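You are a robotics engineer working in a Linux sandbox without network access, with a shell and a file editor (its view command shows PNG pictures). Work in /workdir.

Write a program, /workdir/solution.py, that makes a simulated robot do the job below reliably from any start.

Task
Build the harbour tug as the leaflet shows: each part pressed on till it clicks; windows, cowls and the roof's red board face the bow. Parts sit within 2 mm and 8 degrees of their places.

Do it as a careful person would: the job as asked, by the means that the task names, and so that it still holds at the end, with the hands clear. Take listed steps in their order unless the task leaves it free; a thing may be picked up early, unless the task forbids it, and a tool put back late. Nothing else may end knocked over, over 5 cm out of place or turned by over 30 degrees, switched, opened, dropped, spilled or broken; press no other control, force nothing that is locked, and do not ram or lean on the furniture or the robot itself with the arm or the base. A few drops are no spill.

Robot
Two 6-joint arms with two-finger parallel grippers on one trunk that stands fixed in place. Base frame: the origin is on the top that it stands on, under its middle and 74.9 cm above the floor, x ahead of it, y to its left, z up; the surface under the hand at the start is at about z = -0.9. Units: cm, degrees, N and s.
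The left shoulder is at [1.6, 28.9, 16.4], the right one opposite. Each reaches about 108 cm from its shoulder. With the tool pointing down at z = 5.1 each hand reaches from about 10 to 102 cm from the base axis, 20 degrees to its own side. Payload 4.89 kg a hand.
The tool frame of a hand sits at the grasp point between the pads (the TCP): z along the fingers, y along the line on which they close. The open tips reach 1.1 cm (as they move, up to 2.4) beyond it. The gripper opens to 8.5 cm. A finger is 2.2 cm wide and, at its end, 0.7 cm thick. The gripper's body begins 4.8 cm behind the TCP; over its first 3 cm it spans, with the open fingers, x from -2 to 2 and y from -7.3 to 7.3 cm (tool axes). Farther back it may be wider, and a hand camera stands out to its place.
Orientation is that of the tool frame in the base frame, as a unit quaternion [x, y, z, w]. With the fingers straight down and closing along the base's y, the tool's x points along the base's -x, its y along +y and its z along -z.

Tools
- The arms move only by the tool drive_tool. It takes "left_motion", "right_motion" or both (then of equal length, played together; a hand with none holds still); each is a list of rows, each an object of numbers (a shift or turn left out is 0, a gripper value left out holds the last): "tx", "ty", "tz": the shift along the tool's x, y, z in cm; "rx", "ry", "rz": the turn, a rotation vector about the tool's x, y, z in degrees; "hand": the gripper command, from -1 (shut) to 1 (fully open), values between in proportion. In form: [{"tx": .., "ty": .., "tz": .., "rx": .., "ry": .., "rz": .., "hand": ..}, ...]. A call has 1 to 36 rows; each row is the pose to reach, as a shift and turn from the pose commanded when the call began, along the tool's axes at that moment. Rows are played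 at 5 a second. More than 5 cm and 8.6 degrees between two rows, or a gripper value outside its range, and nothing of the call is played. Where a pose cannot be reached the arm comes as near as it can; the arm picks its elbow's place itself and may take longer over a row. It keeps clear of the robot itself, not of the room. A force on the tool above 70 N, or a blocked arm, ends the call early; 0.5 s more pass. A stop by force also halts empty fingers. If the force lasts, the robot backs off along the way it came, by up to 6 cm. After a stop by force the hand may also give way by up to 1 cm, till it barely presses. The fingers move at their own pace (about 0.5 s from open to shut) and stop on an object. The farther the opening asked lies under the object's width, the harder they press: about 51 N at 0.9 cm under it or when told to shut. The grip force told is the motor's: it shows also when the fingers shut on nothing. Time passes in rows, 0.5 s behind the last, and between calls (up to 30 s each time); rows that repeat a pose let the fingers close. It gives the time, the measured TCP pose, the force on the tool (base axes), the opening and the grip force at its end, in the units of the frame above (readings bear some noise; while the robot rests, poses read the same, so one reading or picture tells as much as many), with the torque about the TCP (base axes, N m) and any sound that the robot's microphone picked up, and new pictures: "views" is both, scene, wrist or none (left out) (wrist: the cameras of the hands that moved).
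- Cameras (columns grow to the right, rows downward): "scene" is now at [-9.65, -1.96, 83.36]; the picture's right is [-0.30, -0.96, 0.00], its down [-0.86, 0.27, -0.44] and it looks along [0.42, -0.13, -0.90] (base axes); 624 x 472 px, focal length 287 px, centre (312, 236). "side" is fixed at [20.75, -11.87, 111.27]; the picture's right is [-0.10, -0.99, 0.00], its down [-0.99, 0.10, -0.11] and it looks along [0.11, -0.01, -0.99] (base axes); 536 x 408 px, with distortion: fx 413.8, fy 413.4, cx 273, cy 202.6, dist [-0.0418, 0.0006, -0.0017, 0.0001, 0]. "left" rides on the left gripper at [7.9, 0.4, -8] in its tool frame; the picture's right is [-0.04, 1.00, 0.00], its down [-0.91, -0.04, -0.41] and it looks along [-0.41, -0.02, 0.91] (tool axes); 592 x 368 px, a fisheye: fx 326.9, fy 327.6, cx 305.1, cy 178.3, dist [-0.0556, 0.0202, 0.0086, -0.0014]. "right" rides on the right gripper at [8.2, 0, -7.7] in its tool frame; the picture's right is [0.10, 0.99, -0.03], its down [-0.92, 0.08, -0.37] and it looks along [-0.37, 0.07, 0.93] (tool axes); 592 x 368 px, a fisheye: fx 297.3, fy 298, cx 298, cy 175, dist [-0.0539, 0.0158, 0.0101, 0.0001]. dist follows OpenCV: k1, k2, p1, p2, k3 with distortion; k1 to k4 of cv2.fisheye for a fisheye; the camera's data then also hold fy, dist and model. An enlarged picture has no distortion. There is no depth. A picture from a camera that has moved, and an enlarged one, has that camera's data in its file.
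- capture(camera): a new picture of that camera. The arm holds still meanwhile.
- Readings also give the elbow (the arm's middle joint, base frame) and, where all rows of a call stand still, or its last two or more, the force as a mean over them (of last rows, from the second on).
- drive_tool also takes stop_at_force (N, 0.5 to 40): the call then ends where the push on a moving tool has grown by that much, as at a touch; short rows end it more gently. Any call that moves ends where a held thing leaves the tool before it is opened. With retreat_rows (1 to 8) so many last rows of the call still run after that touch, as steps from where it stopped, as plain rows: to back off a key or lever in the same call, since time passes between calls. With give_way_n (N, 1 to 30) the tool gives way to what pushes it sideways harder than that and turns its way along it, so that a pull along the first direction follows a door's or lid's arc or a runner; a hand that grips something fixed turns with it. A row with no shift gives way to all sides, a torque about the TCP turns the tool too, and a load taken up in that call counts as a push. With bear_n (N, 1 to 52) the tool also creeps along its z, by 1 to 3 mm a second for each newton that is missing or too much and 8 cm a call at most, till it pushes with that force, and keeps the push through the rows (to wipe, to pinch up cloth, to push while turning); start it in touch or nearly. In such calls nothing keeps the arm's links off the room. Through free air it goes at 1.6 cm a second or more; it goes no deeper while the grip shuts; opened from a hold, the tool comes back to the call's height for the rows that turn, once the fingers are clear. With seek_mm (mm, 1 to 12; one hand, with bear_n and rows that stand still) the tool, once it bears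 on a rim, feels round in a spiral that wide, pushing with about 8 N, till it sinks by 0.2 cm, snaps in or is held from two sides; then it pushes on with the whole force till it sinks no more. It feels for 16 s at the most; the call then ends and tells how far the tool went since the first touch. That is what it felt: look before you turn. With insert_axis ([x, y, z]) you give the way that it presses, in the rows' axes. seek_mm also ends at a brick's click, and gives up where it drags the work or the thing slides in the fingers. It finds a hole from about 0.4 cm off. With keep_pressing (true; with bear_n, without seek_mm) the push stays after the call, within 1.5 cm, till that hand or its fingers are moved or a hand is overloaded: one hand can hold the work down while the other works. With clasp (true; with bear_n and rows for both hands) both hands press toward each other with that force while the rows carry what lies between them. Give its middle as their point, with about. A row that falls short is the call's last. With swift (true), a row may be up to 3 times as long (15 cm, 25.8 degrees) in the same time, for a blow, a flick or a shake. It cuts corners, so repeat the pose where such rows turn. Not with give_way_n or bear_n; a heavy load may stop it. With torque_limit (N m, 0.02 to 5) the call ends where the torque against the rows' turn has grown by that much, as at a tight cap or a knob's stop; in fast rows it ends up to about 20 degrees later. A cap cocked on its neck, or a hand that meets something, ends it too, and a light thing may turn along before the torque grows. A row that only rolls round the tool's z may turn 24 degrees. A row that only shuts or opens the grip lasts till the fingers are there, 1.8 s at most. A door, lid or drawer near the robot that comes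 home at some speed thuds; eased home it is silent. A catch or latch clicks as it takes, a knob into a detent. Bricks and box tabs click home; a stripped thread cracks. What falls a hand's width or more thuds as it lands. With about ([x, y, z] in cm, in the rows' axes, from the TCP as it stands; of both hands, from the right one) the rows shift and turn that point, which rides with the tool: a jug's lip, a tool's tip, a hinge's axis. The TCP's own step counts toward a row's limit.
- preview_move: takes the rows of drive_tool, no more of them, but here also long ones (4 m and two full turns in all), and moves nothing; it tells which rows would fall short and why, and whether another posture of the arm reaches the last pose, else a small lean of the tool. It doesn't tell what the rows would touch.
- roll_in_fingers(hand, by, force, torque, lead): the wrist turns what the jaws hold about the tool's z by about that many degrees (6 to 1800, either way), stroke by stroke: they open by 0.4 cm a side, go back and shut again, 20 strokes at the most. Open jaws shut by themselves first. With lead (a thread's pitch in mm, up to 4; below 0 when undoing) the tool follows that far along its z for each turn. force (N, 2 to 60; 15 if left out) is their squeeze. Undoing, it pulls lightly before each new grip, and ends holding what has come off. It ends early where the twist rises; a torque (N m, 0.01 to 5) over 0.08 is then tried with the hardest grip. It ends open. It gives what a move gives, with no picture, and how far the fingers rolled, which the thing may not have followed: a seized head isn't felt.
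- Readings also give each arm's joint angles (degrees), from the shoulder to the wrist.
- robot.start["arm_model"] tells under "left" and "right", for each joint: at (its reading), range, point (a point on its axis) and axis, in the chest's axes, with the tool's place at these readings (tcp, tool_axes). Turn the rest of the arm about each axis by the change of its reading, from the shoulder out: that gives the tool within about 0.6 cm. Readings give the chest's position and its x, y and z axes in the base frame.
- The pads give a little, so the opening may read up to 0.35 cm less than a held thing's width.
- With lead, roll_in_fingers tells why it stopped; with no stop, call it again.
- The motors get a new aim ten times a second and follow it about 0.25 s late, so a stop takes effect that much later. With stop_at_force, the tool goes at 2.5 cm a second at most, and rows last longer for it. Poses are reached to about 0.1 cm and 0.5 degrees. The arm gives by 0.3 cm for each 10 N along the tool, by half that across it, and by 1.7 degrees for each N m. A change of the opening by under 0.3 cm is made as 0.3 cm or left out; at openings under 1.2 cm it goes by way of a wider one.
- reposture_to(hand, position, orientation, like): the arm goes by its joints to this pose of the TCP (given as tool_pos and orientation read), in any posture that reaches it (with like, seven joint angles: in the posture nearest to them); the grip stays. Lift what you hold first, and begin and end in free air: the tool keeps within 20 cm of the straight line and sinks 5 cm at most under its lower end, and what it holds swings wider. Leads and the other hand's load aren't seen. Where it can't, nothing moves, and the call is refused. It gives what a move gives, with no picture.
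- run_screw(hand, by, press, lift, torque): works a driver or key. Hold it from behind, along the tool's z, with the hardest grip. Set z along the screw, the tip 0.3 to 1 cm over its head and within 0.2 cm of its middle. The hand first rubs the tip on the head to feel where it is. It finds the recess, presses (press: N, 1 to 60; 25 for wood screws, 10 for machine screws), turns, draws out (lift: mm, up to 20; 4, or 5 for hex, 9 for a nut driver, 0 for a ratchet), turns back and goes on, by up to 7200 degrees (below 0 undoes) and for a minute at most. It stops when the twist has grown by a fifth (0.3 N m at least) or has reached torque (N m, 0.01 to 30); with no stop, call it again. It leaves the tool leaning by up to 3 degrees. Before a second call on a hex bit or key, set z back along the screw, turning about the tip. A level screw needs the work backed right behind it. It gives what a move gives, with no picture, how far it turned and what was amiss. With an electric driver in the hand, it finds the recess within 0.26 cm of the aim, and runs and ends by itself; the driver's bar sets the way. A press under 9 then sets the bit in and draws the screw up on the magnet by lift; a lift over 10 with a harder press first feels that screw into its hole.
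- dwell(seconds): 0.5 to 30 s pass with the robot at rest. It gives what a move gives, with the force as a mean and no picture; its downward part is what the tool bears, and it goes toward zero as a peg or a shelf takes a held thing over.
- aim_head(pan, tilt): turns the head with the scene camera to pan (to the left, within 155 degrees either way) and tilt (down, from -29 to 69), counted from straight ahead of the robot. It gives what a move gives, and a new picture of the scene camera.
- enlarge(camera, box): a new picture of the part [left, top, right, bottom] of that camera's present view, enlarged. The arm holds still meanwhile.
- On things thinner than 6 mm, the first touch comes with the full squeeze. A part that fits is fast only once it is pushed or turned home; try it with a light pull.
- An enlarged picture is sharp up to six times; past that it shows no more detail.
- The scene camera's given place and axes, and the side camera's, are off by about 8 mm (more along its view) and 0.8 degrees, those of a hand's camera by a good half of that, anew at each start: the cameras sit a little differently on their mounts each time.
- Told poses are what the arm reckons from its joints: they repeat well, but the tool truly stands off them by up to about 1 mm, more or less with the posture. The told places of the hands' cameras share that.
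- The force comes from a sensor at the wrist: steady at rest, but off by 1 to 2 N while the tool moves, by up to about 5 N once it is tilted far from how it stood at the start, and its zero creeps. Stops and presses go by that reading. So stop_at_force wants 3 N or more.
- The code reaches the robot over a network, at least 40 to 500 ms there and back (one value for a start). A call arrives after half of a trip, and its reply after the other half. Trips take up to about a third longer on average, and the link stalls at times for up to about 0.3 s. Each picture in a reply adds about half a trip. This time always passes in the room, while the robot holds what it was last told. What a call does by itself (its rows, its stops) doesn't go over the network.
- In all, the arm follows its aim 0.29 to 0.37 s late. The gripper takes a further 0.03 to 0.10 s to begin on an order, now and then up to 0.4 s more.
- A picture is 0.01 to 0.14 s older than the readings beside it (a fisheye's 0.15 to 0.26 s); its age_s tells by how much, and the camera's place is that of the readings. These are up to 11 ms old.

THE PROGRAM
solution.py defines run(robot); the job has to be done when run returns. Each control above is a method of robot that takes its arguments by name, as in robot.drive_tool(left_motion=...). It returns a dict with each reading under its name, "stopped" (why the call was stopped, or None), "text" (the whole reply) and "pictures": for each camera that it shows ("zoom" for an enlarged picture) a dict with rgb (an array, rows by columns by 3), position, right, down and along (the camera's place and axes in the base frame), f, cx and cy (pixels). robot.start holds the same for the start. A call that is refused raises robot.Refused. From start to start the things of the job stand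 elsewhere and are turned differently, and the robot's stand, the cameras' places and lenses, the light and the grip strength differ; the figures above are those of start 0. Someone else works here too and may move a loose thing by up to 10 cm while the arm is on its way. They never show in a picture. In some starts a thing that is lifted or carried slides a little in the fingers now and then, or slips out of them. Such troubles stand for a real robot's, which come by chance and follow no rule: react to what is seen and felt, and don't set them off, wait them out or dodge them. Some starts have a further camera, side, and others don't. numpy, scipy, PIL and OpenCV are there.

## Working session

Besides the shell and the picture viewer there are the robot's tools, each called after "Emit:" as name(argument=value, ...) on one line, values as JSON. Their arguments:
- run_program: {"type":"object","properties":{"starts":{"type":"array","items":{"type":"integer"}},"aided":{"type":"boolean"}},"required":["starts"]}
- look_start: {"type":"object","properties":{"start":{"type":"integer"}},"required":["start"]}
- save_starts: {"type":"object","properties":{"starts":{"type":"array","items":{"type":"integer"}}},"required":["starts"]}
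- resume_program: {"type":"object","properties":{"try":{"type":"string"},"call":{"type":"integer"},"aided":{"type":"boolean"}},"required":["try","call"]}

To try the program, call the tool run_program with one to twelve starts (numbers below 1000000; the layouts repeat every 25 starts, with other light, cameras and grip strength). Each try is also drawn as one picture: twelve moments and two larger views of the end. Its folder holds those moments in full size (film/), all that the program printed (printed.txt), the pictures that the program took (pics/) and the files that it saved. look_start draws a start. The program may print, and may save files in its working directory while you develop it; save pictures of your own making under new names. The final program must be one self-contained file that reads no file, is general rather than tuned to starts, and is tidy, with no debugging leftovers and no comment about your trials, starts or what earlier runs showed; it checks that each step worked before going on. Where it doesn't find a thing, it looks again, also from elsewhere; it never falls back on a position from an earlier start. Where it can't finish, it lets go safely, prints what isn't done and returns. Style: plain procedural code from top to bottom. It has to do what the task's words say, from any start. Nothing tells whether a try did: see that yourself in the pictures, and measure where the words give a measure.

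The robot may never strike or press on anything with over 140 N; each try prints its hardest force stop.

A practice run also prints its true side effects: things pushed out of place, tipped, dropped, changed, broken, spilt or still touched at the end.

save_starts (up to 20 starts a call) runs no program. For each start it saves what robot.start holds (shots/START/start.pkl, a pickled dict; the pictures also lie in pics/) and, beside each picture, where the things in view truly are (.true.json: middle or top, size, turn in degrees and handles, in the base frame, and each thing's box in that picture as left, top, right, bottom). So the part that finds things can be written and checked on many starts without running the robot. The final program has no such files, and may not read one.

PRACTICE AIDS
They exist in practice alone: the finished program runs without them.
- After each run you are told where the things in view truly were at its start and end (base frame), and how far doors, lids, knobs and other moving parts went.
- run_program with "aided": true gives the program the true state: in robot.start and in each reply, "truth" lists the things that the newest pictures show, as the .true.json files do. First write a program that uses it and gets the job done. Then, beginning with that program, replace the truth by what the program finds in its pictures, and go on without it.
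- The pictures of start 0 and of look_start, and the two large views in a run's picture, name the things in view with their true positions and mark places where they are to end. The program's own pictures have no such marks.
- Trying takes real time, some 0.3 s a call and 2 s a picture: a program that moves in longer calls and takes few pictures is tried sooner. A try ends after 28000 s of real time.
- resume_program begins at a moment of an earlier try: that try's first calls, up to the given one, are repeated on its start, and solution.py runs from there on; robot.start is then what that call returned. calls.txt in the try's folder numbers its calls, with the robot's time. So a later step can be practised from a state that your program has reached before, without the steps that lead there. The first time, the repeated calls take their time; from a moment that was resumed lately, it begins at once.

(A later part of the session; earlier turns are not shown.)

```bash
cd /workdir && cat src/i_look.py src/l_stock.py
```

```text
# ---------------------------------------------------------------- looking

GAZE = turn(Y, -15)


def camera_pose(picture):
    axes = Rotation.from_matrix(np.c_[picture['right'], picture['down'], picture['along']]).as_matrix()
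    return pose(axes, picture['position'])


def photograph(hand, target, radius):
    """An enlarged picture, by the hand's camera, of a ball round the target."""
    lens = world.robot.start['pictures'][hand]
    local = spot(inv(tool(hand) @ world.mount[hand] @ world.mount_error[hand]), target)
    size = np.array(lens['rgb'].shape[1::-1])
    half = np.clip(lens['f'] * np.arctan(radius / norm(local)), 20, size.min() / 2)
    middle = (lens['cx'], lens['cy']) + lens['f'] * np.radians(angle(local, Z)) * unit(local[:2])
    middle = np.clip(middle, half, size - half)
    picture = world.robot.enlarge(camera=hand, box=np.r_[middle - half, middle + half].round().tolist())['pictures']['zoom']
    told = camera_pose(picture)
    return Record(rgb=picture['rgb'], f=picture['f'], centre=np.array([picture['cx'], picture['cy']]) - .5, told=told,
                  pose=told @ world.mount_error[hand], blurs={}, hand=hand, tool=told @ inv(world.mount[hand]), opening=opening(hand),
                  joints={h: joints(h) for h in SIDE})


def is_in_sight(hand, q, eye, target, radius, fixed):
    """Whether neither the room nor the arms stand between a camera and its target."""
    ray = target + np.linspace(radius / 2, norm(eye - target) - 8, 30)[:, None] * unit(eye - target)
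    balls = [ball_middles(h, link_frames(h, angles)) for h, angles in ((hand, q), (OTHER[hand], world.rest[OTHER[hand]]))]
    fixed = fixed[point_gaps(target, fixed) > radius / 2 - 3]
    return point_gaps(ray, fixed).min() > .4 and all((cdist(ray, b) > BALLS[:, 4] + 1).all() for b in balls)


def look(hand, target, radius, distance=22., tilt=0., unlike=(), twist=0.):
    """Takes the hand's camera to where it sees the target, and takes a picture.

    It keeps near the given distance and tilt from straight above. It looks from another side than the
    views in unlike did and, as far as twist asks, is turned differently from them.
    """
    use(hand)
    grid = np.array(list(product(range(0, 360, 30), (1, 13, 25, 37, 49), range(0, 360, 30), (.8, 1, 1.25, 1.6))), float)
    bearing, lean, roll, stretch = grid.T
    eyes = shift(target) @ turn(Z, bearing) @ turn(Y, lean) @ turn(Z, roll) @ shift(distance * stretch[:, None] * Z) @ DOWN
    q = joints_for(hand, eyes @ inv(shift(world.mount[hand][:3, 3]) @ GAZE))
    cost = np.abs(lean - tilt) / 20 + 4 * np.abs(stretch - 1) + np.abs(q - joints(hand)).max(1) / 120 + np.abs(q[:, 4] - 90) / 100
    for view in unlike:
        cost += 3 * np.maximum(1 - angle(eyes[:, :3, 3] - target, view.pose[:3, 3] - target) / 45, 0)
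        cost += twist * np.maximum(1 - angle(eyes[:, :3, 1], view.tool[:3, 1]) / 70, 0)
    order = np.argsort(cost)[:np.isfinite(cost).sum()]
    fixed, failures = obstacles(), 0
    width = None if world.held else FULL_OPENING
    for first in range(0, len(order), 80):
        batch = order[first:first + 80]
        for k in batch[clearance(hand, q[batch], load_boxes(hand, width), fixed) > 2]:
            if failures < 4 and is_in_sight(hand, q[k], eyes[k, :3, 3], target, radius, fixed):
                try:
                    travel(hand, q[k], width)
                    return photograph(hand, target, radius)
                except NoWay:
                    failures += 1
    return None


def nearer_hand(point):
    return 'left' if point[1] > 0 else 'right'


def ground_map(view, low, high, height, density):
    """The picture as laid on a level plane, with x along the columns, and which of it the picture covers."""
    x, y = np.meshgrid(*(np.arange(a, b, 1 / density) for a, b in zip(low, high)))
    at = pixels(view, np.stack([x, y, 0 * x + height], -1))
    smooth = cv2.GaussianBlur(view.rgb, (0, 0), max(.35 * view.f / (view.pose[2, 3] - height) / density, .3))
    return sample(smooth, at).astype(np.float32), ((at > 0) & (at < np.array(view.rgb.shape[1::-1]) - 1)).all(-1)


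# ---------------------------------------------------------------- the hull, and the cameras' true places

def model_boat():
    """Models of the boat as far as it is built: all of it, its body, and the pegs and parts that stand on the body."""
    fittings = HULL_PEGS + [(colour, points + seat.pose[:3, 3] / world.scale) for seat in world.seats if seat.filled
                            for colour, points in KIT[seat.kind][0] + KIT[seat.kind][1] if colour != 'hole']
    world.hull_model = build_model(hull_solids() + fittings, world.scale, .3)
    world.body_model = build_model(hull_solids(), world.scale, 5)
    world.peg_model = build_model(fittings, world.scale)
    world.hull_boxes = hull_boxes()


def hand_cover(view):
    """What hides things from a hand's camera: the fingers, and the part between them."""
    faces = inv(finger_boxes(view.opening, view.opening))[:, :3]
    planes = np.concatenate([faces, -faces], 1).reshape(-1, 4) - (0, 0, 0, 1)
    cover = [(Record(planes=planes, first_plane=np.arange(0, len(planes), 6)), view.tool)]
    if world.held and world.held.hand == view.hand:
        cover.append((world.kit[world.held.kind], view.tool @ world.held.pose))
    return cover


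def spot_hull(view, height):
    """The hull's rough pose, from where the bright line of its rail shows best."""
    low, density, half = np.array([0, -50]), 3, 63
    image, seen = ground_map(view, low, (65, 50), height + RAIL_HEIGHT, density)
    ridges = cv2.morphologyEx(np.log(image.min(2) + 10), cv2.MORPH_TOPHAT, np.ones((5, 5))) * seen
    ridges = np.pad(cv2.GaussianBlur(np.minimum(ridges, .7), (0, 0), .8), half)
    outline = np.c_[np.vstack([RAIL, RAIL[::-1] * (1, -1)]), np.zeros(2 * len(RAIL))]
    best = (-np.inf, None)
    for yaw, size in product(np.arange(0, 360, 3.), (.92, .96, 1, 1.04)):
        drawing = np.zeros((2 * half + 1, 2 * half + 1), np.float32)
        corners = carry(turn(Z, yaw), outline)[:, :2] * size * density + half
        cv2.polylines(drawing, [(corners * 16).astype(np.int32)], True, 1, shift=4)
        match = cv2.matchTemplate(ridges, (drawing - cv2.GaussianBlur(drawing, (0, 0), 2.5)) / drawing.sum(), cv2.TM_CCORR)
        _, merit, _, place = cv2.minMaxLoc(match)
        if merit > best[0]:
            eye, seen_at = view.pose[:3, 3], np.r_[low + np.divide(place, density), height]
            best = merit, shift(eye + (seen_at - eye) * world.scale / size) @ turn(Z, yaw)
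    return best[1]


def find_hull(hand):
    """The hull's rough pose, as seen from high above."""
    views = []
    for tilt, y in ((13, 0), (25, 8), (25, -8), (37, 0)):
        view = look(hand, np.array([32., y, 4]), 28, 42, tilt, views)
        if view:
            views.append(view)
            T, support = fit_edges(world.hull_model, spot_hull(view, world.hull[2, 3]), [view],
                                   (.5, .5, 1, .003, .003, .03), (1.2, .7, .4))
            if support > .55:
                return T
    raise Trouble('the hull is not to be seen')


def fit_pegs(view, doubt):
    """The hull's pose as one picture shows it, and the support for it."""
    fits, cover = [], hand_cover(view)
    for reaches in ((), (doubt, .3), (2 * doubt, doubt, .4)):
        T, _ = fit_edges(world.hull_model, world.hull, [view], (doubt, doubt, doubt, .005, .005, .03 * doubt), reaches, cover)
        fits.append(fit_edges(world.peg_model, T, [view], (.1, .1, .2, .005, .005, .005), (.25, .12), cover + [(world.body_model, T)]))
    return max(fits, key=lambda fit: fit[1])


def match_pegs(view, doubt):
    """Points on the pegs' edges, each with the line in the picture on which it is seen."""
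    view.pose = view.told @ world.mount_error[view.hand]
    T, support = fit_pegs(view, doubt)
    if support < .5:
        return None
    edges = trace(world.peg_model, T, view, .12, [(world.body_model, T)])
    place, merit = nearest_edges(edges.strength, np.zeros(len(edges.at)), 2)
    return Record(view=view, points=world.peg_model.edge[edges.index] / world.scale, across=edges.across,
                  at=edges.at + edges.across * (place * edges.pitch)[:, None], weight=np.sqrt(150 * merit / merit.sum()))


def adjust(matches, touches, guess):
    """Solves for the hull's pose, the kit's scale and the errors of both cameras' mounts.

    Each arm, and each of its postures, is allowed a small shift of its own.
    """
    hands, origin = list(SIDE), np.zeros(3)
    slack = np.r_[3, 3, 3, .001, .001, .05, .04, np.tile([.5, .5, 1, .01, .01, .01, .04, .04, .04], 2),
                  np.full(3 * len(matches), .025)]

    def unpack(x):
        x = x * slack
        arms = dict(zip(hands, x[7:25].reshape(2, 9)))
        return nudge(x[:6], guess[:3, 3]) @ guess, .98 + x[6], arms, x[25:].reshape(-1, 3)

    def misfit(x):
        hull, scale, arms, postures = unpack(x)
        errors = [x]
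        for match, posture in zip(matches, postures):
            arm = arms[match.view.hand]
            camera = shift(arm[6:] + posture) @ match.view.told @ nudge(arm[:6], origin)
            off = ((to_pixels(match.view, carry(inv(camera) @ hull, match.points * scale)) - match.at) * match.across).sum(1)
            errors.append(off * match.weight)
        errors.append([(height + arms[hand][8] - hull[2, 3] - PEG * scale) / .025 for hand, height in touches.items()])
        return np.concatenate(errors)

    world.hull, world.scale, arms, _ = unpack(least_squares(misfit, np.zeros(len(slack)), method='lm').x)
    world.mount_error = {hand: nudge(arms[hand][:6], origin) for hand in hands}
    model_boat()


def touch_deck(hand):
    """The height of the largest peg's top, as the shut fingers feel it."""
    top = spot(world.hull, np.array([2, 0, PEG]) * world.scale)
    above = shift(top + (tip_reach(0) + 2) * Z) @ DOWN
    travel(hand, joints_for(hand, above), 0)
    if slide(hand, shift(-4 * Z) @ above, .12, stop_at_force=4):
        raise Trouble('the deck is not where it seemed to be')
    drive(hand, [tool(hand)] * 5, bear_n=3)
    height = tool(hand)[2, 3] - tip_reach(0)
    slide(hand, shift(2 * Z) @ above)
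    return height


def calibrate():
    """Measures the hull from several sides with each hand's camera, and by touch."""
    guess = levelled(world.hull, shift(world.hull[:3, 3]))
    matches, touches = [], {}
    for hand in SIDE:
        views, found = [], 0
        for x, distance, tilt in 2 * [(-7, 28, 13), (8, 24, 13), (-11, 21, 37), (9, 21, 37), (-6, 18, 25), (-10, 24, 37)]:
            view = look(hand, spot(world.hull, x * X), .32 * distance, distance, tilt, views[-4:], twist=3)
            match = view and match_pegs(view, .9 if found < 3 else .4)
            views += [view] if view else []
            if match:
                matches.append(match)
                found += 1
                if found == 4:
                    touches[hand] = touch_deck(hand)
                adjust(matches, touches, guess)
            if found == 6:
                break
        if found < 4:
            raise Trouble('the pegs on the deck are not to be seen')
        world.grey[hand] = peg_grey(views)
    adjust([match for match in (match_pegs(old.view, .3) for old in matches) if match], touches, guess)


def track_hull(hand):
    """Measures anew where the hull stands."""
    known = world.hull
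    for _ in range(3):
        views = [view for view in (look(hand, spot(world.hull, x * X), 9, 27, 13) for x in (-8, 8)) if view]
        if views:
            T = levelled(max((fit_pegs(view, .9) for view in views), key=lambda fit: fit[1])[0], known)
            T, support = fit_edges(world.peg_model, T, views, (.2, .2, .02, 1e-4, 1e-4, .01), (.3, .15), [(world.body_model, T)])
            if support > .5:
                world.hull = levelled(T, known)
                return
        world.hull = levelled(find_hull(hand), known)
    raise Trouble('the hull cannot be measured')


def overlap(a, b):
    return any(point_gaps(p.middle, q.pose @ part_boxes(q.kind)).min() < .35 for p, q in ((a, b), (b, a)))


def forget(part):
    world.loose = [other for other in world.loose if other is not part]


def is_surplus(part):
    """Whether there are enough better sightings of its kind."""
    better = sum(other.kind == part.kind and other.belief > part.belief for other in world.loose)
    return better >= sum(seat.kind == part.kind and not seat.filled for seat in world.seats)


def review(views, target, radius):
    """Brings the list of loose parts up to date around a target. What several views show counts as checked."""
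    for view in views:
        read_colours(view)
    world.loose = [part for part in world.loose if judge(part.kind, part.pose, 1, views).votes > -.15
                   and (len(views) == 1 or apart(part.middle, target) > radius)]
    for part in world.loose:
        if part.checked or len(views) > 1:
            claim(part, views)
    for new in recognise(views, target, radius + 1):
        new.checked = len(views) > 1 and apart(new.middle, target) < radius
        rivals = [part for part in world.loose if overlap(part, new)]
        if all((new.checked, new.merit) > (part.checked, part.merit) for part in rivals):
            world.loose = [part for part in world.loose if not overlap(part, new)] + [new]
    world.loose = [part for part in world.loose if part.belief > .33 or not is_surplus(part)]


def survey(tilt):
    """Looks over the whole bench, tile by tile."""
    tiles = []
    for row, y in enumerate(range(-46, 47, 23)):
        for x in (-20, 3, 26)[::(-1) ** row]:
            target = spot(world.bench, (x, y, -DECK_HEIGHT))
            if abs(target[1]) > BASE_Y - 10:
                target[0] = max(target[0], BASE_X + 17)
            hand = nearer_hand(target)
            view = look(hand, target, 17.5, 44, tilt) or look(OTHER[hand], target, 17.5, 44, tilt)
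            tiles += [(view, target)] if view else []
    if 'board' not in world.room:
        map_bench([view for view, _ in tiles])
    while tiles:
        view, target = tiles.pop()
        review([view], target, 22)


def scan(point):
    """Looks over the bench around a point, from high above."""
    hand = nearer_hand(point)
    view = look(hand, point, 15, 38) or look(OTHER[hand], point, 15, 38)
    if view:
        review([view], point, 18)


def turn_windows(hand, part, views):
    """Looks at the wheelhouse from more sides until it is plain where its windows are."""
    for tilt in (37, 45, 45, 37):
        views += filter(None, [look(hand, part.middle, 6, 21, tilt, views[-3:])])
        match = window_match(part.pose, views)
        if np.diff(np.sort(match))[-1] > .7:
            break
    part.pose = part.pose @ turn(Z, 90 * match.argmax())


def inspect(part):
    """Looks closely, from two sides, at the place where a part is believed to lie, and gives the parts seen there."""
    views, size = [], world.kit[part.kind].radius
    for hand, tilt in product(sorted(SIDE, key=lambda hand: hand != nearer_hand(part.middle)), (25, 30)):
        if len(views) < 2:
            views += filter(None, [look(hand, part.middle, size + 3.5, 18 + size, tilt, views)])
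    if len(views) < 2:
        forget(part)
        return []
    review(views, part.middle, 3)
    found = [new for new in world.loose if apart(new.middle, part.middle) < 3 and new.support > .58]
    for new in found:
        if new.kind == 'wheelhouse':
            turn_windows(views[-1].hand, new, views)
    return found


def locate(seat):
    """A loose part for a seat, just inspected. Where there is none, it looks around, and then over the whole bench."""
    home = spot(world.hull, seat.pose[:3, 3])
    for tilt in (25, 13, 37, None):
        for _ in range(5):
            parts = [part for part in world.loose if part.kind == seat.kind]
            parts = parts or [part for part in world.loose if not part.checked and is_surplus(part)]
            if not parts:
                break
            part = max(parts, key=lambda part: min(part.belief, .4) - apart(part.middle, home) / 1000)
            found = [new for new in inspect(part) if new.kind == seat.kind]
            if found:
                return min(found, key=lambda new: apart(new.middle, part.middle))
            if part.kind == seat.kind:
                scan(part.middle)
        if tilt:
            survey(tilt)
    raise GiveUp(f'the {seat.kind} is not to be found')
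```

```bash
cd /workdir && cat src/m_grasp.py; cat dev0.py dev1.py
```

```text
# ---------------------------------------------------------------- choosing grasps
# A grasp is the tool's pose in the part's frame.

HOVER, RELEASE_PLAY, DEAD_END = 4.5, .6, 30


def grip_faces(model, count, axis):
    """Per width at which the jaws can close along an axis, the points at which they touch the part."""
    faces = {}
    for number in np.argsort(-model.bounds[:count, 1, axis]):
        (colour, corners), planes = model.solids[number], np.split(model.planes, model.first_plane[1:])[number]
        corners = corners[corners[:, axis] > corners[:, axis].max() - .005]
        low, high = corners.min(0), corners.max(0)
        points = np.array(list(product(*(np.linspace(a, b, int(min((b - a) / .07, 24)) + 1) for a, b in zip(low, high)))))
        points = points[(points @ planes[:, :3].T + planes[:, 3]).max(1) < .008]
        span = high[axis] * (1 if axis == 2 else 2)
        if (colour != 'peg' or axis == 2) and np.ptp(points, axis=0).max() > .3 and .54 < span < 6.6:
            width = next((w for w in faces if w - span < .12), span)
            faces[width] = np.vstack([faces.get(width, points[:0]), points])
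    return faces


@lru_cache(maxsize=1)
def grasps_for(kind):
    """All grasps that hold a part well, with their widths, their costs, and how far the open hand has to draw back."""
    model, found = world.kit[kind], []
    for axis in (1, 0, 2) if KIT[kind][2] else (1, 2):
        for (width, contact), pitch in product(grip_faces(model, len(KIT[kind][0]), axis).items(), np.arange(0, 360, 7.5)):
            frame = (turn(Z, 90), np.eye(4), shift(width / 2 * Z) @ turn(X, 90))[axis] @ turn(Y, pitch)
            (u, _, v), (su, sy, sv) = carry(inv(frame), contact).T, carry(inv(frame), model.skin).T
            sides = (u.max() + u.min()) / 2 + np.linspace(-1, 1, 15) * (np.ptp(u) / 2 + .8)
            tips = np.arange(v.min() + .3, v.max() + 1.6, .08)
            aside, behind = np.abs(u - sides[:, None]), tips[:, None] - v
            hold = 0
            for margin in (.45, .05, .22):
                across, along = aside < PAD_HALF - margin, (behind > margin) & (behind < PAD_LENGTH - 1)
                n, mu, mv, square = ((across * w) @ along.T for w in (1., u, v, u * u + v * v))
                mu, mv, square = np.array([mu, mv, square]) / np.maximum(n, 1)
                hold += (n > 1) * (.3 + np.sqrt(np.clip(square - mu * mu - mv * mv, 0, .5))) / 3
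            aside, behind, wide = np.abs(su - sides[:, None]), tips[:, None] - sv, np.abs(sy) > width / 2 + .05
            blocked = sum(np.float32((aside < a) & which) @ np.float32(behind > b).T for a, b, which in
                          ((PAD_HALF + .12, -.12, wide), (2.3, PAD_LENGTH - .4, wide), (2.6, 6.6, True), (11, 9, True)))
            i, j = np.nonzero((n > 2) & (blocked == 0))
            G = frame @ shift(np.c_[sides[i], 0 * i, tips[j] - tip_reach(width)])
            lever = apart(carry(frame, np.c_[mu[i, j], 0 * i, mv[i, j]]), 0)
            cost = -3 * hold[i, j] + .3 * lever + .25 * np.abs(mu[i, j] - sides[i]) + .03 * (tips[j] - v.min())
            cost += .03 * width + 2 * (width < 1.12) + 2 * (axis == 2)
            found += [(G @ turn(Z, flip), 0 * cost + width, cost, np.minimum(tips[j] - sv.min(), HOVER) + .7) for flip in (0, 180)]
    return Record(**dict(zip(('pose', 'width', 'cost', 'depth'), map(np.concatenate, zip(*found)))))


def like_poses(kind, T):
    """The poses in which a part looks and fits just as it does in this one."""
    symmetry = KIT[kind][2]
    if symmetry:
        return T @ turn(Z, np.arange(0, 360, 360 / symmetry))
    rolls = np.arange(0, 360, 15) if abs(T[2, 2]) > .85 else np.array([0, -10, 10, -22, 22])
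    return T @ turn(Z, np.degrees(np.arctan2(T[2, 1], T[2, 0])) + rolls)


def tip_drop(up, width):
    """How far the lowest corner of the fingers lies under the grasp point; up is given in the tool's axes."""
    return PAD_HALF * np.abs(up[..., 0]) + (width / 2 + .78) * np.abs(up[..., 1]) - tip_reach(width) * up[..., 2]


def lean_costs(kind, places, floors):
    """For each place and each grasp, the cost of the hand's lean; endless where it would go through the floor."""
    grasps = grasps_for(kind)
    up = np.einsum('vi,nij->vnj', np.float32(places[:, 2]), np.float32(grasps.pose))
    clear = (up[..., 3] - tip_drop(up, np.float32(grasps.width)) > np.reshape(floors, (-1, 1)) + .07) & (up[..., 2] < -.15)
    clear &= up[..., 3] + 10.4 * up[..., 0] - 7 * up[..., 2] > world.board[2, 3]
    return np.where(clear, 2 * np.square(1 + up[..., 2]) + .8 * np.abs(up[..., 0]) + 2 * np.abs(up[..., 1]), np.inf)


def backed(T, slant, distance):
    """A tool pose drawn back: straight up without slant, along the tool with a slant of 1."""
    return shift(np.asarray(distance)[..., None] * unit((1 - slant) * Z - slant * T[..., :3, 2])) @ T


def stance_costs(hand, kind, places, grasps, play, slants, fixed):
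    """The cost of holding a part at each place with the grasp given for it, coming and going at the given slants."""
    T = places @ grasps.pose
    widths, depths = np.broadcast_to(grasps.width, len(T)), np.broadcast_to(grasps.depth, len(T))
    q = joints_for(hand, T)
    limits = np.minimum(q - JOINT_RANGE[:, 0], JOINT_RANGE[:, 1] - q).min(1)
    costs = np.maximum(1 - limits / 15, 0) + ((q[:, 4] - 90) / 75) ** 4 + np.maximum(1 - q[:, 2] / 50, 0)
    costs = np.where(limits > 2, costs, np.inf)
    ways = [T] + [backed(T, slant, share * (depths if slant else HOVER)) for share in (1, .3) for slant in slants]
    room = .7 if places[0, 2, 3] > world.hull[2, 3] - .5 else .35
    for width, way in product(np.unique(widths), ways):
        k = np.flatnonzero((widths == width) & np.isfinite(costs))
        if len(k):
            along = joints_for(hand, way[k])
            load = np.concatenate([finger_boxes(width, width + play), grown(PALM, .3)])
            gaps = clearance(hand, along, load, fixed, room)
            own = box_gaps(inv(places[k]) @ way[k], finger_boxes(width + play, width + play), part_boxes(kind), .1)
            free = (gaps > .06) & (own > .05) & (np.abs(along - q[k]).max(1) < 30)
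            costs[k] += np.where(free, 2 * np.square(room - gaps), np.inf)
    return costs


def try_stances(hand, kind, places, costs, play, slants, fixed, count):
    """Adds the stance's cost to a choice of the cheaper pairs of place and grasp, and rules out all the others."""
    place, grasp = np.nonzero(np.isfinite(costs))
    rank = np.argsort(np.argsort(costs[place, grasp]))
    k = np.argsort((rank + 30) * RANDOM.random(len(rank)))[:4 * count]
    tried = np.full_like(costs, np.inf)
    if len(k):
        k = k[np.isfinite(joints_for(hand, places[place[k]] @ grasps_for(kind).pose[grasp[k]])[:, 0])][:count]
    if len(k):
        place, grasp = place[k], grasp[k]
        chosen = Record(**{name: values[grasp] for name, values in vars(grasps_for(kind)).items()})
        tried[place, grasp] = costs[place, grasp] + stance_costs(hand, kind, places[place], chosen, play, slants, fixed)
    return tried


def plan_transfer(part, targets, floor, target_costs=0, askew=False):
    """The best way to take a loose part to one of the target poses in one grasp, if there is any.

    With askew, the jaws need not be square to the part, and turn it as they close.
    """
    kind, grasps, fixed = part.kind, grasps_for(part.kind), obstacles(part)
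    sources = like_poses(kind, part.pose)[:1 if KIT[kind][2] else None]
    rounds = (1.2, 0, 600), (.55, 0, 2000), (.55, .75, 2000)
    if askew:
        leans = [turn(turn(Z, bearing)[:3, 0], 13) for bearing in range(0, 360, 60)] + [np.eye(4)]
        sources = shift(part.middle) @ np.concatenate(turn(Z, [[0], [-20], [20]]) @ np.array(leans)) @ shift(-part.middle) @ sources[0]
        rounds = (1.8, 0, 2500), (1.8, .75, 2500)
    taking = lean_costs(kind, sources, carry(part.pose, world.kit[kind].corners)[:, 2].min())
    putting = lean_costs(kind, targets, floor) + np.float32(np.reshape(target_costs, (-1, 1)))
    least = putting.min(0)
    taking += grasps.cost + least
    putting -= np.where(np.isfinite(least), least, 0)
    for play, slant, count in rounds:
        plans = []
        for hand in SIDE:
            take = try_stances(hand, kind, sources, taking, play, [slant], fixed, count)
            put = try_stances(hand, kind, targets, putting + take.min(0), RELEASE_PLAY, [0, 1], fixed, count)
            target, k = np.unravel_index(put.argmin(), put.shape)
            if np.isfinite(put.min()):
                plans.append(Record(hand=hand, source=sources[take[:, k].argmin()], target=targets[target], play=play, slant=slant,
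                                    grasp=grasps.pose[k], width=grasps.width[k], depth=grasps.depth[k],
                                    cost=put.min() + .3 * (hand != nearer_hand(part.middle))))
        if plans:
            return min(plans, key=lambda plan: plan.cost)
    return None


def seat_poses(seat):
    return like_poses(seat.kind, world.hull @ seat.pose)


def plan_fitting(part, seat):
    return plan_transfer(part, seat_poses(seat), (world.hull @ seat.pose)[2, 3])


def free_spots(kind, near, without):
    """Level places with room around them, the best first."""
    spots = carry(world.bench, np.array(list(product(range(-16, 20, 2), range(-40, 41, 2), [0.]))))
    ring = carry(turn(Z, np.arange(0, 360, 45)), (world.kit[kind].radius + 1) * X[None])
    floors = floor_height((spots + ring).reshape(-1, 3)).reshape(8, -1)
    spots[:, 2] = floors[0]
    fixed = obstacles(without)
    fixed = fixed[(carry(fixed, CORNERS)[..., 2].max(1) > carry(world.board, CORNERS)[:, 2].max() + .05)]
    room = point_gaps(spots + .5 * Z, np.concatenate([fixed, PLATES])).min(1) - world.kit[kind].radius
    merit = np.where((np.ptp(floors, axis=0) < .01) & (room > 1), np.minimum(room, 7) - .05 * apart(spots, near), -np.inf)
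    best = []
    while len(best) < 4 and np.isfinite(merit.max()):
        best.append(spots[merit.argmax()])
        merit[apart(spots, best[-1]) < 12] = -np.inf
    return best


def onward_costs(part, places, floor, seat):
    """For each place, the cost of taking the part from there to its seat."""
    kind, fixed, targets = part.kind, obstacles(part), seat_poses(seat)
    taking = lean_costs(kind, places[:1], floor) + grasps_for(kind).cost
    putting = lean_costs(kind, targets, (world.hull @ seat.pose)[2, 3]) + np.float32(taking)
    costs = []
    for hand in SIDE:
        put = try_stances(hand, kind, targets, putting, RELEASE_PLAY, [0, 1], fixed, 300).min(0)
        costs.append(try_stances(hand, kind, places, np.tile(put, (len(places), 1)), 1.2, [0], fixed, 300).min(1))
    return np.min(costs, axis=0)


def plan_detour(part, seat, askew):
    """A way to lay a part down elsewhere, so that it can be grasped anew for its seat."""
    model, plans, yaws = world.kit[part.kind], [], turn(Z, np.arange(0, 360, 45))
    rests = [like_poses(part.kind, rest)[0] for rest in model.rests if rest[2, 2] > -.5]
    bottom = np.r_[part.middle[:2], carry(part.pose, model.corners)[:, 2].min()]
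    rests.append(shift(Z - bottom) @ like_poses(part.kind, part.pose)[0])
    doubts = .5 * spot(np.array(rests), model.middle)[:, 2:]
    doubts[-1] += 3
    for point in free_spots(part.kind, part.middle, part):
        places = shift(point) @ yaws @ np.array(rests)[:, None]
        costs = np.minimum([onward_costs(part, turns, point[2], seat) for turns in places], DEAD_END) + doubts
        plans += filter(None, [plan_transfer(part, shift(.15 * Z) @ np.concatenate(places), point[2], costs, askew)])
        if plans and plans[-1].cost < DEAD_END / 2:
            break
    return min(plans, key=lambda plan: plan.cost, default=None)


def list_seats():
    """The leaflet's places in the hull's frame, in the order of building."""
    seats, bases = [], {'hull': None}
    for kind, base, offset in sum(LEAFLET, []):
        under = bases[base].pose if bases[base] else np.eye(4)
        seats.append(Record(kind=kind, pose=under @ shift(np.multiply(offset, world.scale)), filled=False))
        bases[kind] = seats[-1]
    return seats


import pickle,time,sys
np.set_printoptions(suppress=True,precision=2,linewidth=250)
OUT=[]; LOG=[]
def P(*a):
    if not OUT: OUT.append(open('out.txt','w'))
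    print(*a,file=OUT[0],flush=True)
def stack():
    f=sys._getframe(2); n=[]
    while f:
        if f.f_code.co_name not in ('run','<module>','drive','wrapped','_run_code','_run_module_code','run_path','_run_module_as_main'): n.append(f.f_code.co_name)
        f=f.f_back
    return '<'.join(n[:3])
class Spy:
    def __init__(s,r): s.r=r; s.start=r.start; s.Refused=r.Refused; s.n=0
    def __getattr__(s,name):
        def call(**k):
            r=getattr(s.r,name)(**k); s.n+=1
            if name=='drive_tool':
                h='left' if 'left_motion' in k else 'right'
                extra=[l.replace("the force on the tool changed by as much as was asked; the commanded pose now lies on the row's line, as far along as the tool got",'FORCE') for l in r['text'].split('\n') if not l.startswith(('left_','right_','chest','head','time_s','left joints','right joints','stops so far'))]
                P(' #%d'%s.n,r['time_s'],stack(),h[0],len(k[h+'_motion']),r[h+'_tool_pos'],'F',r[h+'_force'],'w',r[h+'_width'],*extra)
            return r
        return call
_ph=photograph
def photograph(hand,target,radius):
    v=_ph(hand,target,radius); v.n=len(LOG); d=dict(vars(v)); d.update(blurs={},target=target,tag=stack(),rgb=cv2.imencode('.webp',v.rgb,[cv2.IMWRITE_WEBP_QUALITY,101])[1],q={h:joints(h) for h in SIDE}); LOG.append(d)
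    P('photo',v.n,d['tag'],hand,target,v.pose[:3,3],joints(hand).round(),'cpu',round(time.process_time())); return v
def dump():
    pickle.dump(dict(log=LOG,**{k:v for k,v in vars(world).items() if k not in('robot','reading','kit') and not k.endswith('_model')}),open('log.pkl','wb'))


import traceback
_fe=fit_edges
def fit_edges(model,T,views,slack,reaches,others=()):
    U,s=_fe(model,T,views,slack,reaches,others); c=sys._getframe(1).f_code.co_name
    if c in('pick_up','check_grip','aim_at','press_home','track_hull','find_hull','sight_boat','check_seated'):
        at=model.middle if model not in [] and model is not world.peg_model else world.seat.pose[:3,3]
        P('   fit',c,'boat' if model is world.peg_model else 'part','sup %.2f'%s,'d',spot(U,at)-spot(T,at),'r',rotation_vector(U@inv(T)).round(1))
        LOG[-1].setdefault('fits',[]).append((c,'boat' if model is world.peg_model else next((k for k,m in getattr(world,'kit',{}).items() if m is model),None),T,U,s))
    return U,s
def wrap(name,before=None,after=None):
    f=globals()[name]
    def wrapped(*a,**k):
        if before: before(*a,**k)
        try: r=f(*a,**k)
        except Trouble as e:
            if not hasattr(e,'said'): e.said=1; P('!! TROUBLE',name,e)
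            raise
        if after: after(r,*a,**k)
        return r
    globals()[name]=wrapped
def show_plan(tag):
    def f(pl,part,*a,**k):
        if not pl: P('PLAN',tag,'none',part.kind,part.middle,part.pose[2,:3]); return
        a,b=pl.source@pl.grasp,pl.target@pl.grasp
        P('PLAN',tag,part.kind,part.middle,'up',part.pose[2,:3],'%s %d/%d%s c%.1f play %.1f slant %.1f w %.2f'%(pl.hand[0],angle(a[:3,2],-Z),angle(b[:3,2],-Z),'v' if b[2,0]<-.1 else '',pl.cost,pl.play,pl.slant,pl.width),'from',a[:3,3],'to',b[:3,3])
    return f
def seat_start(seat): world.seat=seat; P('=====SEAT',[s is seat for s in world.seats].index(True),seat.kind,'call',world.robot.n,'cpu',round(time.process_time()))
wrap('fill',seat_start)
wrap('plan_fitting',None,show_plan('fit')); wrap('plan_detour',None,show_plan('detour'))
wrap('inspect',None,lambda r,p:P('INSPECT',p.kind,p.middle,'->',[(f.kind,f.middle,round(f.support,2),round(float(f.votes),2)) for f in r]))
wrap('survey',None,lambda r,t:P('SURVEY',len(world.loose),[(p.kind[:5],*p.middle[:2].round().astype(int).tolist(),int(100*p.belief)) for p in sorted(world.loose,key=lambda p:p.kind)]))
wrap('scan',None,lambda r,t:P('SCAN',t,[(p.kind[:5],*p.middle[:2].round().astype(int).tolist(),int(100*p.belief)) for p in world.loose if apart(p.middle,t)<18]))
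wrap('set_on_peg',lambda home:P('GOAL',(home@inv(world.held.pose))[:3,3]))
wrap('touch_down',None,lambda r,h,g,s:P('TOUCH',round(r,2),(tool(h)-g)[:2,3],g[:2,3]))
wrap('park',None,lambda r,h,s=None:P('PARK',h,s,world.rest[h]))
wrap('track_hull',lambda h:setattr(world,'h0',world.hull),lambda r,h:P('HULL',(world.hull-world.h0)[:2,3],rotation_vector(world.hull@inv(world.h0))[2].round(2)))
wrap('hover_to_press',None,lambda r,*a:P('PRESSGOAL',r[1][:3,3]))
wrap('window_match',None,lambda r,*a:P('WINDOWS',r))
wrap('calibrate',None,lambda r:P('CAL',world.hull[:3,3],rotation_vector(world.hull),world.scale))
for n in('relay','pick_up','aim_at','press_home','recover','lay_down','carry_to','locate'): wrap(n)
def _note(v,*a): LOG[-1].update(hull=world.hull,filled=sum(s.filled for s in world.seats),held=world.held and dict(vars(world.held)))
wrap('photograph',None,_note)
_run=run
def run(robot):
    try: _run(Spy(robot))
    except Exception: P(traceback.format_exc()); raise
    finally:
        P('END cpu',round(time.process_time())); dump()
```

```bash
cd /workdir && cat vw.py; awk '/=====SEAT 10/,/touch_down the peg/' runs/020_start36/out.txt | cut -c1-230 | tail -60
```

```text
from lib import *
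from PIL import Image
# usage: vw.py run size n[,n...] [raw]
V=loadrun(sys.argv[1]); build_kit(); sz=int(sys.argv[2]); ims=[]; last=None
for n in eval(sys.argv[3]):
    v=V[n]; k=sz/len(v.rgb); im=cv2.resize(v.rgb,(sz,sz),interpolation=cv2.INTER_AREA)
    if v.filled!=last:
        for i,s in enumerate(world.seats): s.filled=i<v.filled
        model_boat(); last=v.filled
    world.held=v.held and Record(**v.held); done=set()
    for c,what,T,U,s in getattr(v,'fits',[])*(len(sys.argv)<5):
        if what is None or what in done: continue
        done.add(what); m=world.peg_model if what=='boat' else world.kit[what]
        if c=='check_grip': U=v.tool@U
        t=trace(m,U,v,.1,hand_cover(v)+[(world.body_model,U)] if what=='boat' else hand_cover(v)[:1],most=1500)
        if t:
            for a in ((t.at+.5)*k-.5).round().astype(int):
                if 0<=a.min() and a.max()<sz: im[a[1],a[0]]=(0,255,255) if what=='boat' else (255,0,255)
    cv2.putText(im,str(n),(3,14),0,.5,(255,255,0)); ims.append(im)
c=max(1,1280//sz); c=min(c,len(ims)); ims+=[0*ims[0]]*(-len(ims)%c)
Image.fromarray(np.vstack([np.hstack(ims[i:i+c]) for i in range(0,len(ims),c)])).save('pics/a.png')
print([(n,V[n].tag,V[n].hull[:3,3].round(2).tolist()) for n in eval(sys.argv[3])])
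 #403 953.7 approach<pick_up<fill l 16 [12.68, 21.33, 2.27] F [0.4, 0.7, -0.1] w 2.44
 #404 955.1 pick_up<fill l 2 [12.68, 21.33, 2.27] F [0.4, 0.6, -0.2] w 1.24
 #405 957.7 slide<pick_up<fill l 9 [12.7, 21.28, 6.73] F [0.2, 0.5, -1.3] w 1.24
 #406 960.1 travel<aim_at<fill l 8 [30.58, 11.53, 14.27] F [0.1, 0.6, -1.0] w 1.24
photo 90 aim_at<fill left [30.18 11.49  9.31] [40.52 12.01 19.17] [  27.   -4.  123.  106.   84. -154.] cpu 135
   fit check_grip part sup 0.63 d [0.12 0.01 0.11] r [-0.2 -0.2  0.1]
   fit check_grip part sup 0.72 d [0.   0.02 0.26] r [ 0.4 -0.3  0. ]
   fit sight_boat boat sup 0.75 d [ 0.08 -0.    0.03] r [ 0.  0. -0.]
GOAL [30.54 11.48  9.88]
 #408 963.5 touch_down<set_on_peg<fill l 11 [30.5, 11.48, 10.84] F [0.3, 0.4, -0.3] w 1.24
 #409 966.5 touch_down<set_on_peg<fill l 14 [30.61, 11.49, 10.1] F [0.7, 0.4, 0.5] w 1.24 stopped in row 12 (left hand): FORCE
 #410 967.9 bear_down<touch_down<set_on_peg l 3 [30.59, 11.5, 10.09] F [1.7, 0.1, 4.8] w 1.24
 #411 969.3 bear_down<touch_down<set_on_peg l 3 [30.59, 11.5, 10.1] F [1.2, 0.5, 0.4] w 1.24
TOUCH 0.21 [0.05 0.02] [30.54 11.48]
 #412 970.5 let_go<fill l 1 [30.47, 11.44, 10.08] F [0.8, 0.6, -0.2] w 1.8
 #413 972.8 slide<let_go<fill l 8 [31.56, 11.51, 13.48] F [0.3, 0.5, -1.4] w 1.8
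 #414 974.7 travel<hover_to_press<press_home l 5 [30.25, 12.38, 15.57] F [0.3, 0.0, -1.1] w 0.0
PRESSGOAL [30.19 12.35 12.52]
photo 91 press_home<fill left [30.18 11.48  8.52] [38.66 12.85 22.75] [  30.  -12.  130.  118.   90. -150.] cpu 135
   fit sight_boat boat sup 0.74 d [0.07 0.01 0.04] r [0. 0. 0.]
   fit press_home part sup 0.68 d [0.07 0.   0.  ] r [ 1.2  1.7 -0.5]
 #416 979.4 approach<press_home<fill l 18 [30.2, 12.4, 12.29] F [0.4, 0.5, 0.8] w 0.0 stopped in row 18 (left hand): FORCE
 #417 980.8 bear_down<press_home<fill l 3 [30.23, 12.42, 12.24] F [0.1, 1.2, 3.1] w 0.0
 #418 982.2 bear_down<press_home<fill l 3 [30.26, 12.38, 12.01] F [-0.1, 1.3, 13.1] w 0.0
 #419 983.6 bear_down<press_home<fill l 3 [30.31, 12.33, 11.99] F [-3.1, 4.3, 26.6] w 0.0
 #420 985.0 bear_down<press_home<fill l 3 [30.31, 12.33, 11.99] F [-3.6, 5.3, 36.3] w 0.0
 #421 986.3 bear_down<press_home<fill l 3 [30.34, 12.31, 11.98] F [-6.3, 7.7, 49.9] w 0.0
 #422 987.7 bear_down<press_home<fill l 3 [30.23, 12.33, 12.03] F [1.0, 0.9, 6.1] w 0.0
 #423 989.7 slide<press_home<fill l 6 [30.13, 12.38, 16.8] F [0.6, 0.2, -1.3] w 0.0
 #424 991.4 travel<look<inspect l 4 [29.24, 11.62, 20.23] F [0.6, 0.2, -1.5] w 8.52
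photo 92 look<inspect<locate left [30.31 11.49  8.62] [38.78 12.06 25.87] [  29.  -11.  120.  100.   85. -152.] cpu 135
 #426 994.3 travel<look<inspect l 9 [23.17, 10.85, 17.76] F [0.8, 0.1, -1.0] w 8.52
photo 93 look<inspect<locate left [30.31 11.49  8.62] [26.86  4.7  26.23] [  58.  -13.  132.  121.  119. -155.] cpu 135
INSPECT cowl [30.31 11.49  8.62] -> []
 #428 997.6 travel<look<scan l 8 [24.38, 12.01, 36.7] F [0.5, -0.8, -0.9] w 8.52
photo 94 look<scan<locate left [30.31 11.49  8.62] [30.65 12.6  45.86] [  43.  -28.  112.   96.   99. -138.] cpu 136
SCAN [30.31 11.49  8.62] []
 #430 1001.5 travel<look<inspect l 12 [30.7, 37.38, 9.7] F [0.6, 0.8, -1.1] w 8.52
photo 95 look<inspect<locate left [29.98 44.54  0.47] [36.84 40.99 18.2 ] [   3.  -13.  141.  112.  115. -117.] cpu 137
 #432 1005.7 travel<look<inspect l 15 [32.67, 45.64, 11.7] F [0.4, -1.0, -0.5] w 8.52
photo 96 look<inspect<locate left [29.98 44.54  0.47] [25.4  51.34 17.84] [-47. -28. 144. 105.  81. -80.] cpu 137
INSPECT cowl [29.98 44.54  0.47] -> [('cowl', array([30.01, 44.59,  0.51]), np.float64(0.82), 0.77)]
PLAN fit cowl [30.01 44.59  0.51] up [ 1.   -0.   -0.02] l 31/60 c1.7 play 1.2 slant 0.0 w 1.20 from [30.49 44.24  2.97] to [30.2   9.01  8.92]
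 #434 1013.1 travel<pick_up<fill l 21 [30.25, 44.37, 7.94] F [0.7, 1.2, -0.6] w 2.4
 #435 1015.1 travel<pick_up<fill l 6 [30.53, 44.17, 7.47] F [0.7, 1.9, -1.3] w 2.4
photo 97 pick_up<fill left [30.01 44.59  0.51] [39.64 38.17  9.36] [-14.  -8. 140. 112. 113. 135.] cpu 139
   fit pick_up part sup 0.70 d [-0.04  0.01  0.04] r [-0.3 -0.3 -0.3]
 #437 1019.7 approach<pick_up<fill l 17 [30.43, 44.31, 3.04] F [0.6, 1.6, -1.2] w 2.4
 #438 1021.0 pick_up<fill l 2 [30.44, 44.31, 3.04] F [0.5, 1.4, -0.8] w 1.24
 #439 1023.6 slide<pick_up<fill l 9 [30.4, 44.27, 7.49] F [0.4, 1.3, -1.8] w 1.24
 #440 1028.5 travel<aim_at<fill l 20 [35.84, 23.47, 12.21] F [0.7, 2.7, -2.1] w 1.24
 #441 1031.7 travel<aim_at<fill l 12 [30.19, 9.01, 13.46] F [0.9, 2.6, -2.0] w 1.24
photo 98 aim_at<fill left [30.18 11.49  9.31] [29.76  6.92 24.34] [ 53.  26.  96.  68. 121. -20.] cpu 139
   fit check_grip part sup 0.58 d [ 0.03  0.01 -0.06] r [0.2 1.3 0.3]
   fit check_grip part sup 0.61 d [ 0.18  0.   -0.24] r [0.2 1.8 0.2]
   fit sight_boat boat sup 0.74 d [ 0.07 -0.   -0.01] r [0.  0.  0.1]
GOAL [30.27  8.99  8.88]
 #443 1034.0 touch_down<set_on_peg<fill l 11 [30.29, 8.94, 12.66] F [0.8, 1.9, 0.0] w 1.24 stopped in row 6 (left hand): FORCE
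 #444 1035.4 slide<touch_down<set_on_peg l 3 [30.29, 9.05, 13.42] F [0.7, 2.0, -2.7] w 1.24
!! TROUBLE touch_down the peg for the cowl is not where it seemed to be
```

```bash
cd /workdir && ls runs/020_start36 runs/020_start36/film; ls runs/ | tail -20; cat lib.py
```

```text
runs/020_start36:
calls.txt
film
film.png
log.pkl
out.txt
pics
printed.txt
solution.py

runs/020_start36/film:
00_0s.png
01_39s.png
02_88s.png
03_135s.png
04_228s.png
05_315s.png
06_394s.png
07_550s.png
08_756s.png
09_938s.png
10_1099s.png
11_1263s.png
017_start30
017_start31
017_start32
017_start33
017_start34
017_start35
018_start36
018_start37
018_start38
018_start39
018_start41
018_start42
018_start57
018_start60
019_start0
019_start41
020_start36
020_start38
020_start41
020_start57
import sys,pickle,glob,json,time
import util as U
def loadsrc(upto='z'):
    for f in sorted(glob.glob('src/[a-%s]_*.py'%upto)): exec(compile(open(f).read(),f,'exec'),globals())
loadsrc()
np.set_printoptions(suppress=True,linewidth=200,precision=3)
def mkview(p): return Record(rgb=p['rgb'],f=p['f'],centre=np.array([p['cx'],p['cy']])-.5,pose=U.campose(p),blurs={})
def draw(m,T,v,sz=250,pad=1.15):
    t=trace(m,T,v,.1,most=3000); c=pixels(v,spot(T,m.middle)); r=m.radius*v.f/norm(v.pose[:3,3]-T[:3,3])*pad
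    k=sz/(2*r); im=cv2.warpAffine(v.rgb,np.array([[k,0,sz/2-c[0]*k],[0,k,sz/2-c[1]*k]]),(sz,sz),flags=cv2.INTER_CUBIC)
    if t:
        for a in ((t.at-c)*k+sz/2).round().astype(int):
            if 0<=a.min() and a.max()<sz: im[a[1],a[0]]=(0,255,255)
    return im
def loadrun(d):
    D=pickle.load(open(d+'/log.pkl','rb')); V=[]
    for p in D['log']:
        v=Record(**p); v.blurs={}
        if v.rgb.ndim<3: v.rgb=cv2.imdecode(v.rgb,1)
        v.pose=v.told@D['mount_error'][v.hand]; V.append(v)
    world.__dict__.update({k:x for k,x in D.items() if k!='log'}); model_boat()
    if '018_' in d:
        dz=shift((world.hull[2,3]-world.bench[2,3])*Z); world.bench=dz@world.bench; world.board=dz@world.board; world.room={k:dz@b for k,b in world.room.items()}
    return V
def prep(d):
    V=loadrun(d)
    for v in V:
        if not hasattr(v,'joints'): v.joints=getattr(v,'q',None) or {v.hand:joints_for(v.hand,v.tool)}
    world.bench=shift(world.hull[:3,3])@turn(Z,np.degrees(np.arctan(world.hull[1,1]/world.hull[0,1])))
    world.grey={h:peg_grey([v for v in V[1:13] if v.hand==h]) for h in SIDE}; world.tints=dict(TINTS)
    world.seats=[Record(kind=k,filled=False) for s in LEAFLET for k,_,_ in s]; world.loose=[]; world.room.pop('rest',0)
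    return V[13:-1 if '015' in d else -3]
NAMES={'towing winch':'winch','engine hatch':'hatch','anchor windlass':'windlass','wheelhouse roof':'roof','signal mast':'mast','roof beacon':'beacon','smokestack crown':'crown','cowl ventilator':'cowl'}
def truth(s):
    out={}
    for f in glob.glob(f'shots/{s%25}/pics/*.true.json'):
        for t in json.load(open(f))['things']: out[tuple(t['centre'])]=dict(t,kind=NAMES.get(t['name'],t['name']))
    return list(out.values())
DS=['runs/016_start0']+[f'runs/015_start{s}' for s in(2,4,20)]+sorted(glob.glob('runs/017_*'))
import resource
resource.setrlimit(resource.RLIMIT_AS,(2500000000,)*2)
```

```bash
cd /workdir && export OMP_NUM_THREADS=1; rm -f pics/a.png; python vw.py runs/020_start36 420 '[90,91,92,93,94,98]' raw
```

```text
[(90, 'aim_at<fill', [28.49, 7.99, 3.92]), (91, 'press_home<fill', [28.49, 7.99, 3.92]), (92, 'look<inspect<locate', [28.49, 7.99, 3.92]), (93, 'look<inspect<locate', [28.49, 7.99, 3.92]), (94, 'look<scan<locate', [28.49, 7.99, 3.92]), (98, 'aim_at<fill', [28.49, 7.99, 3.92])]
```

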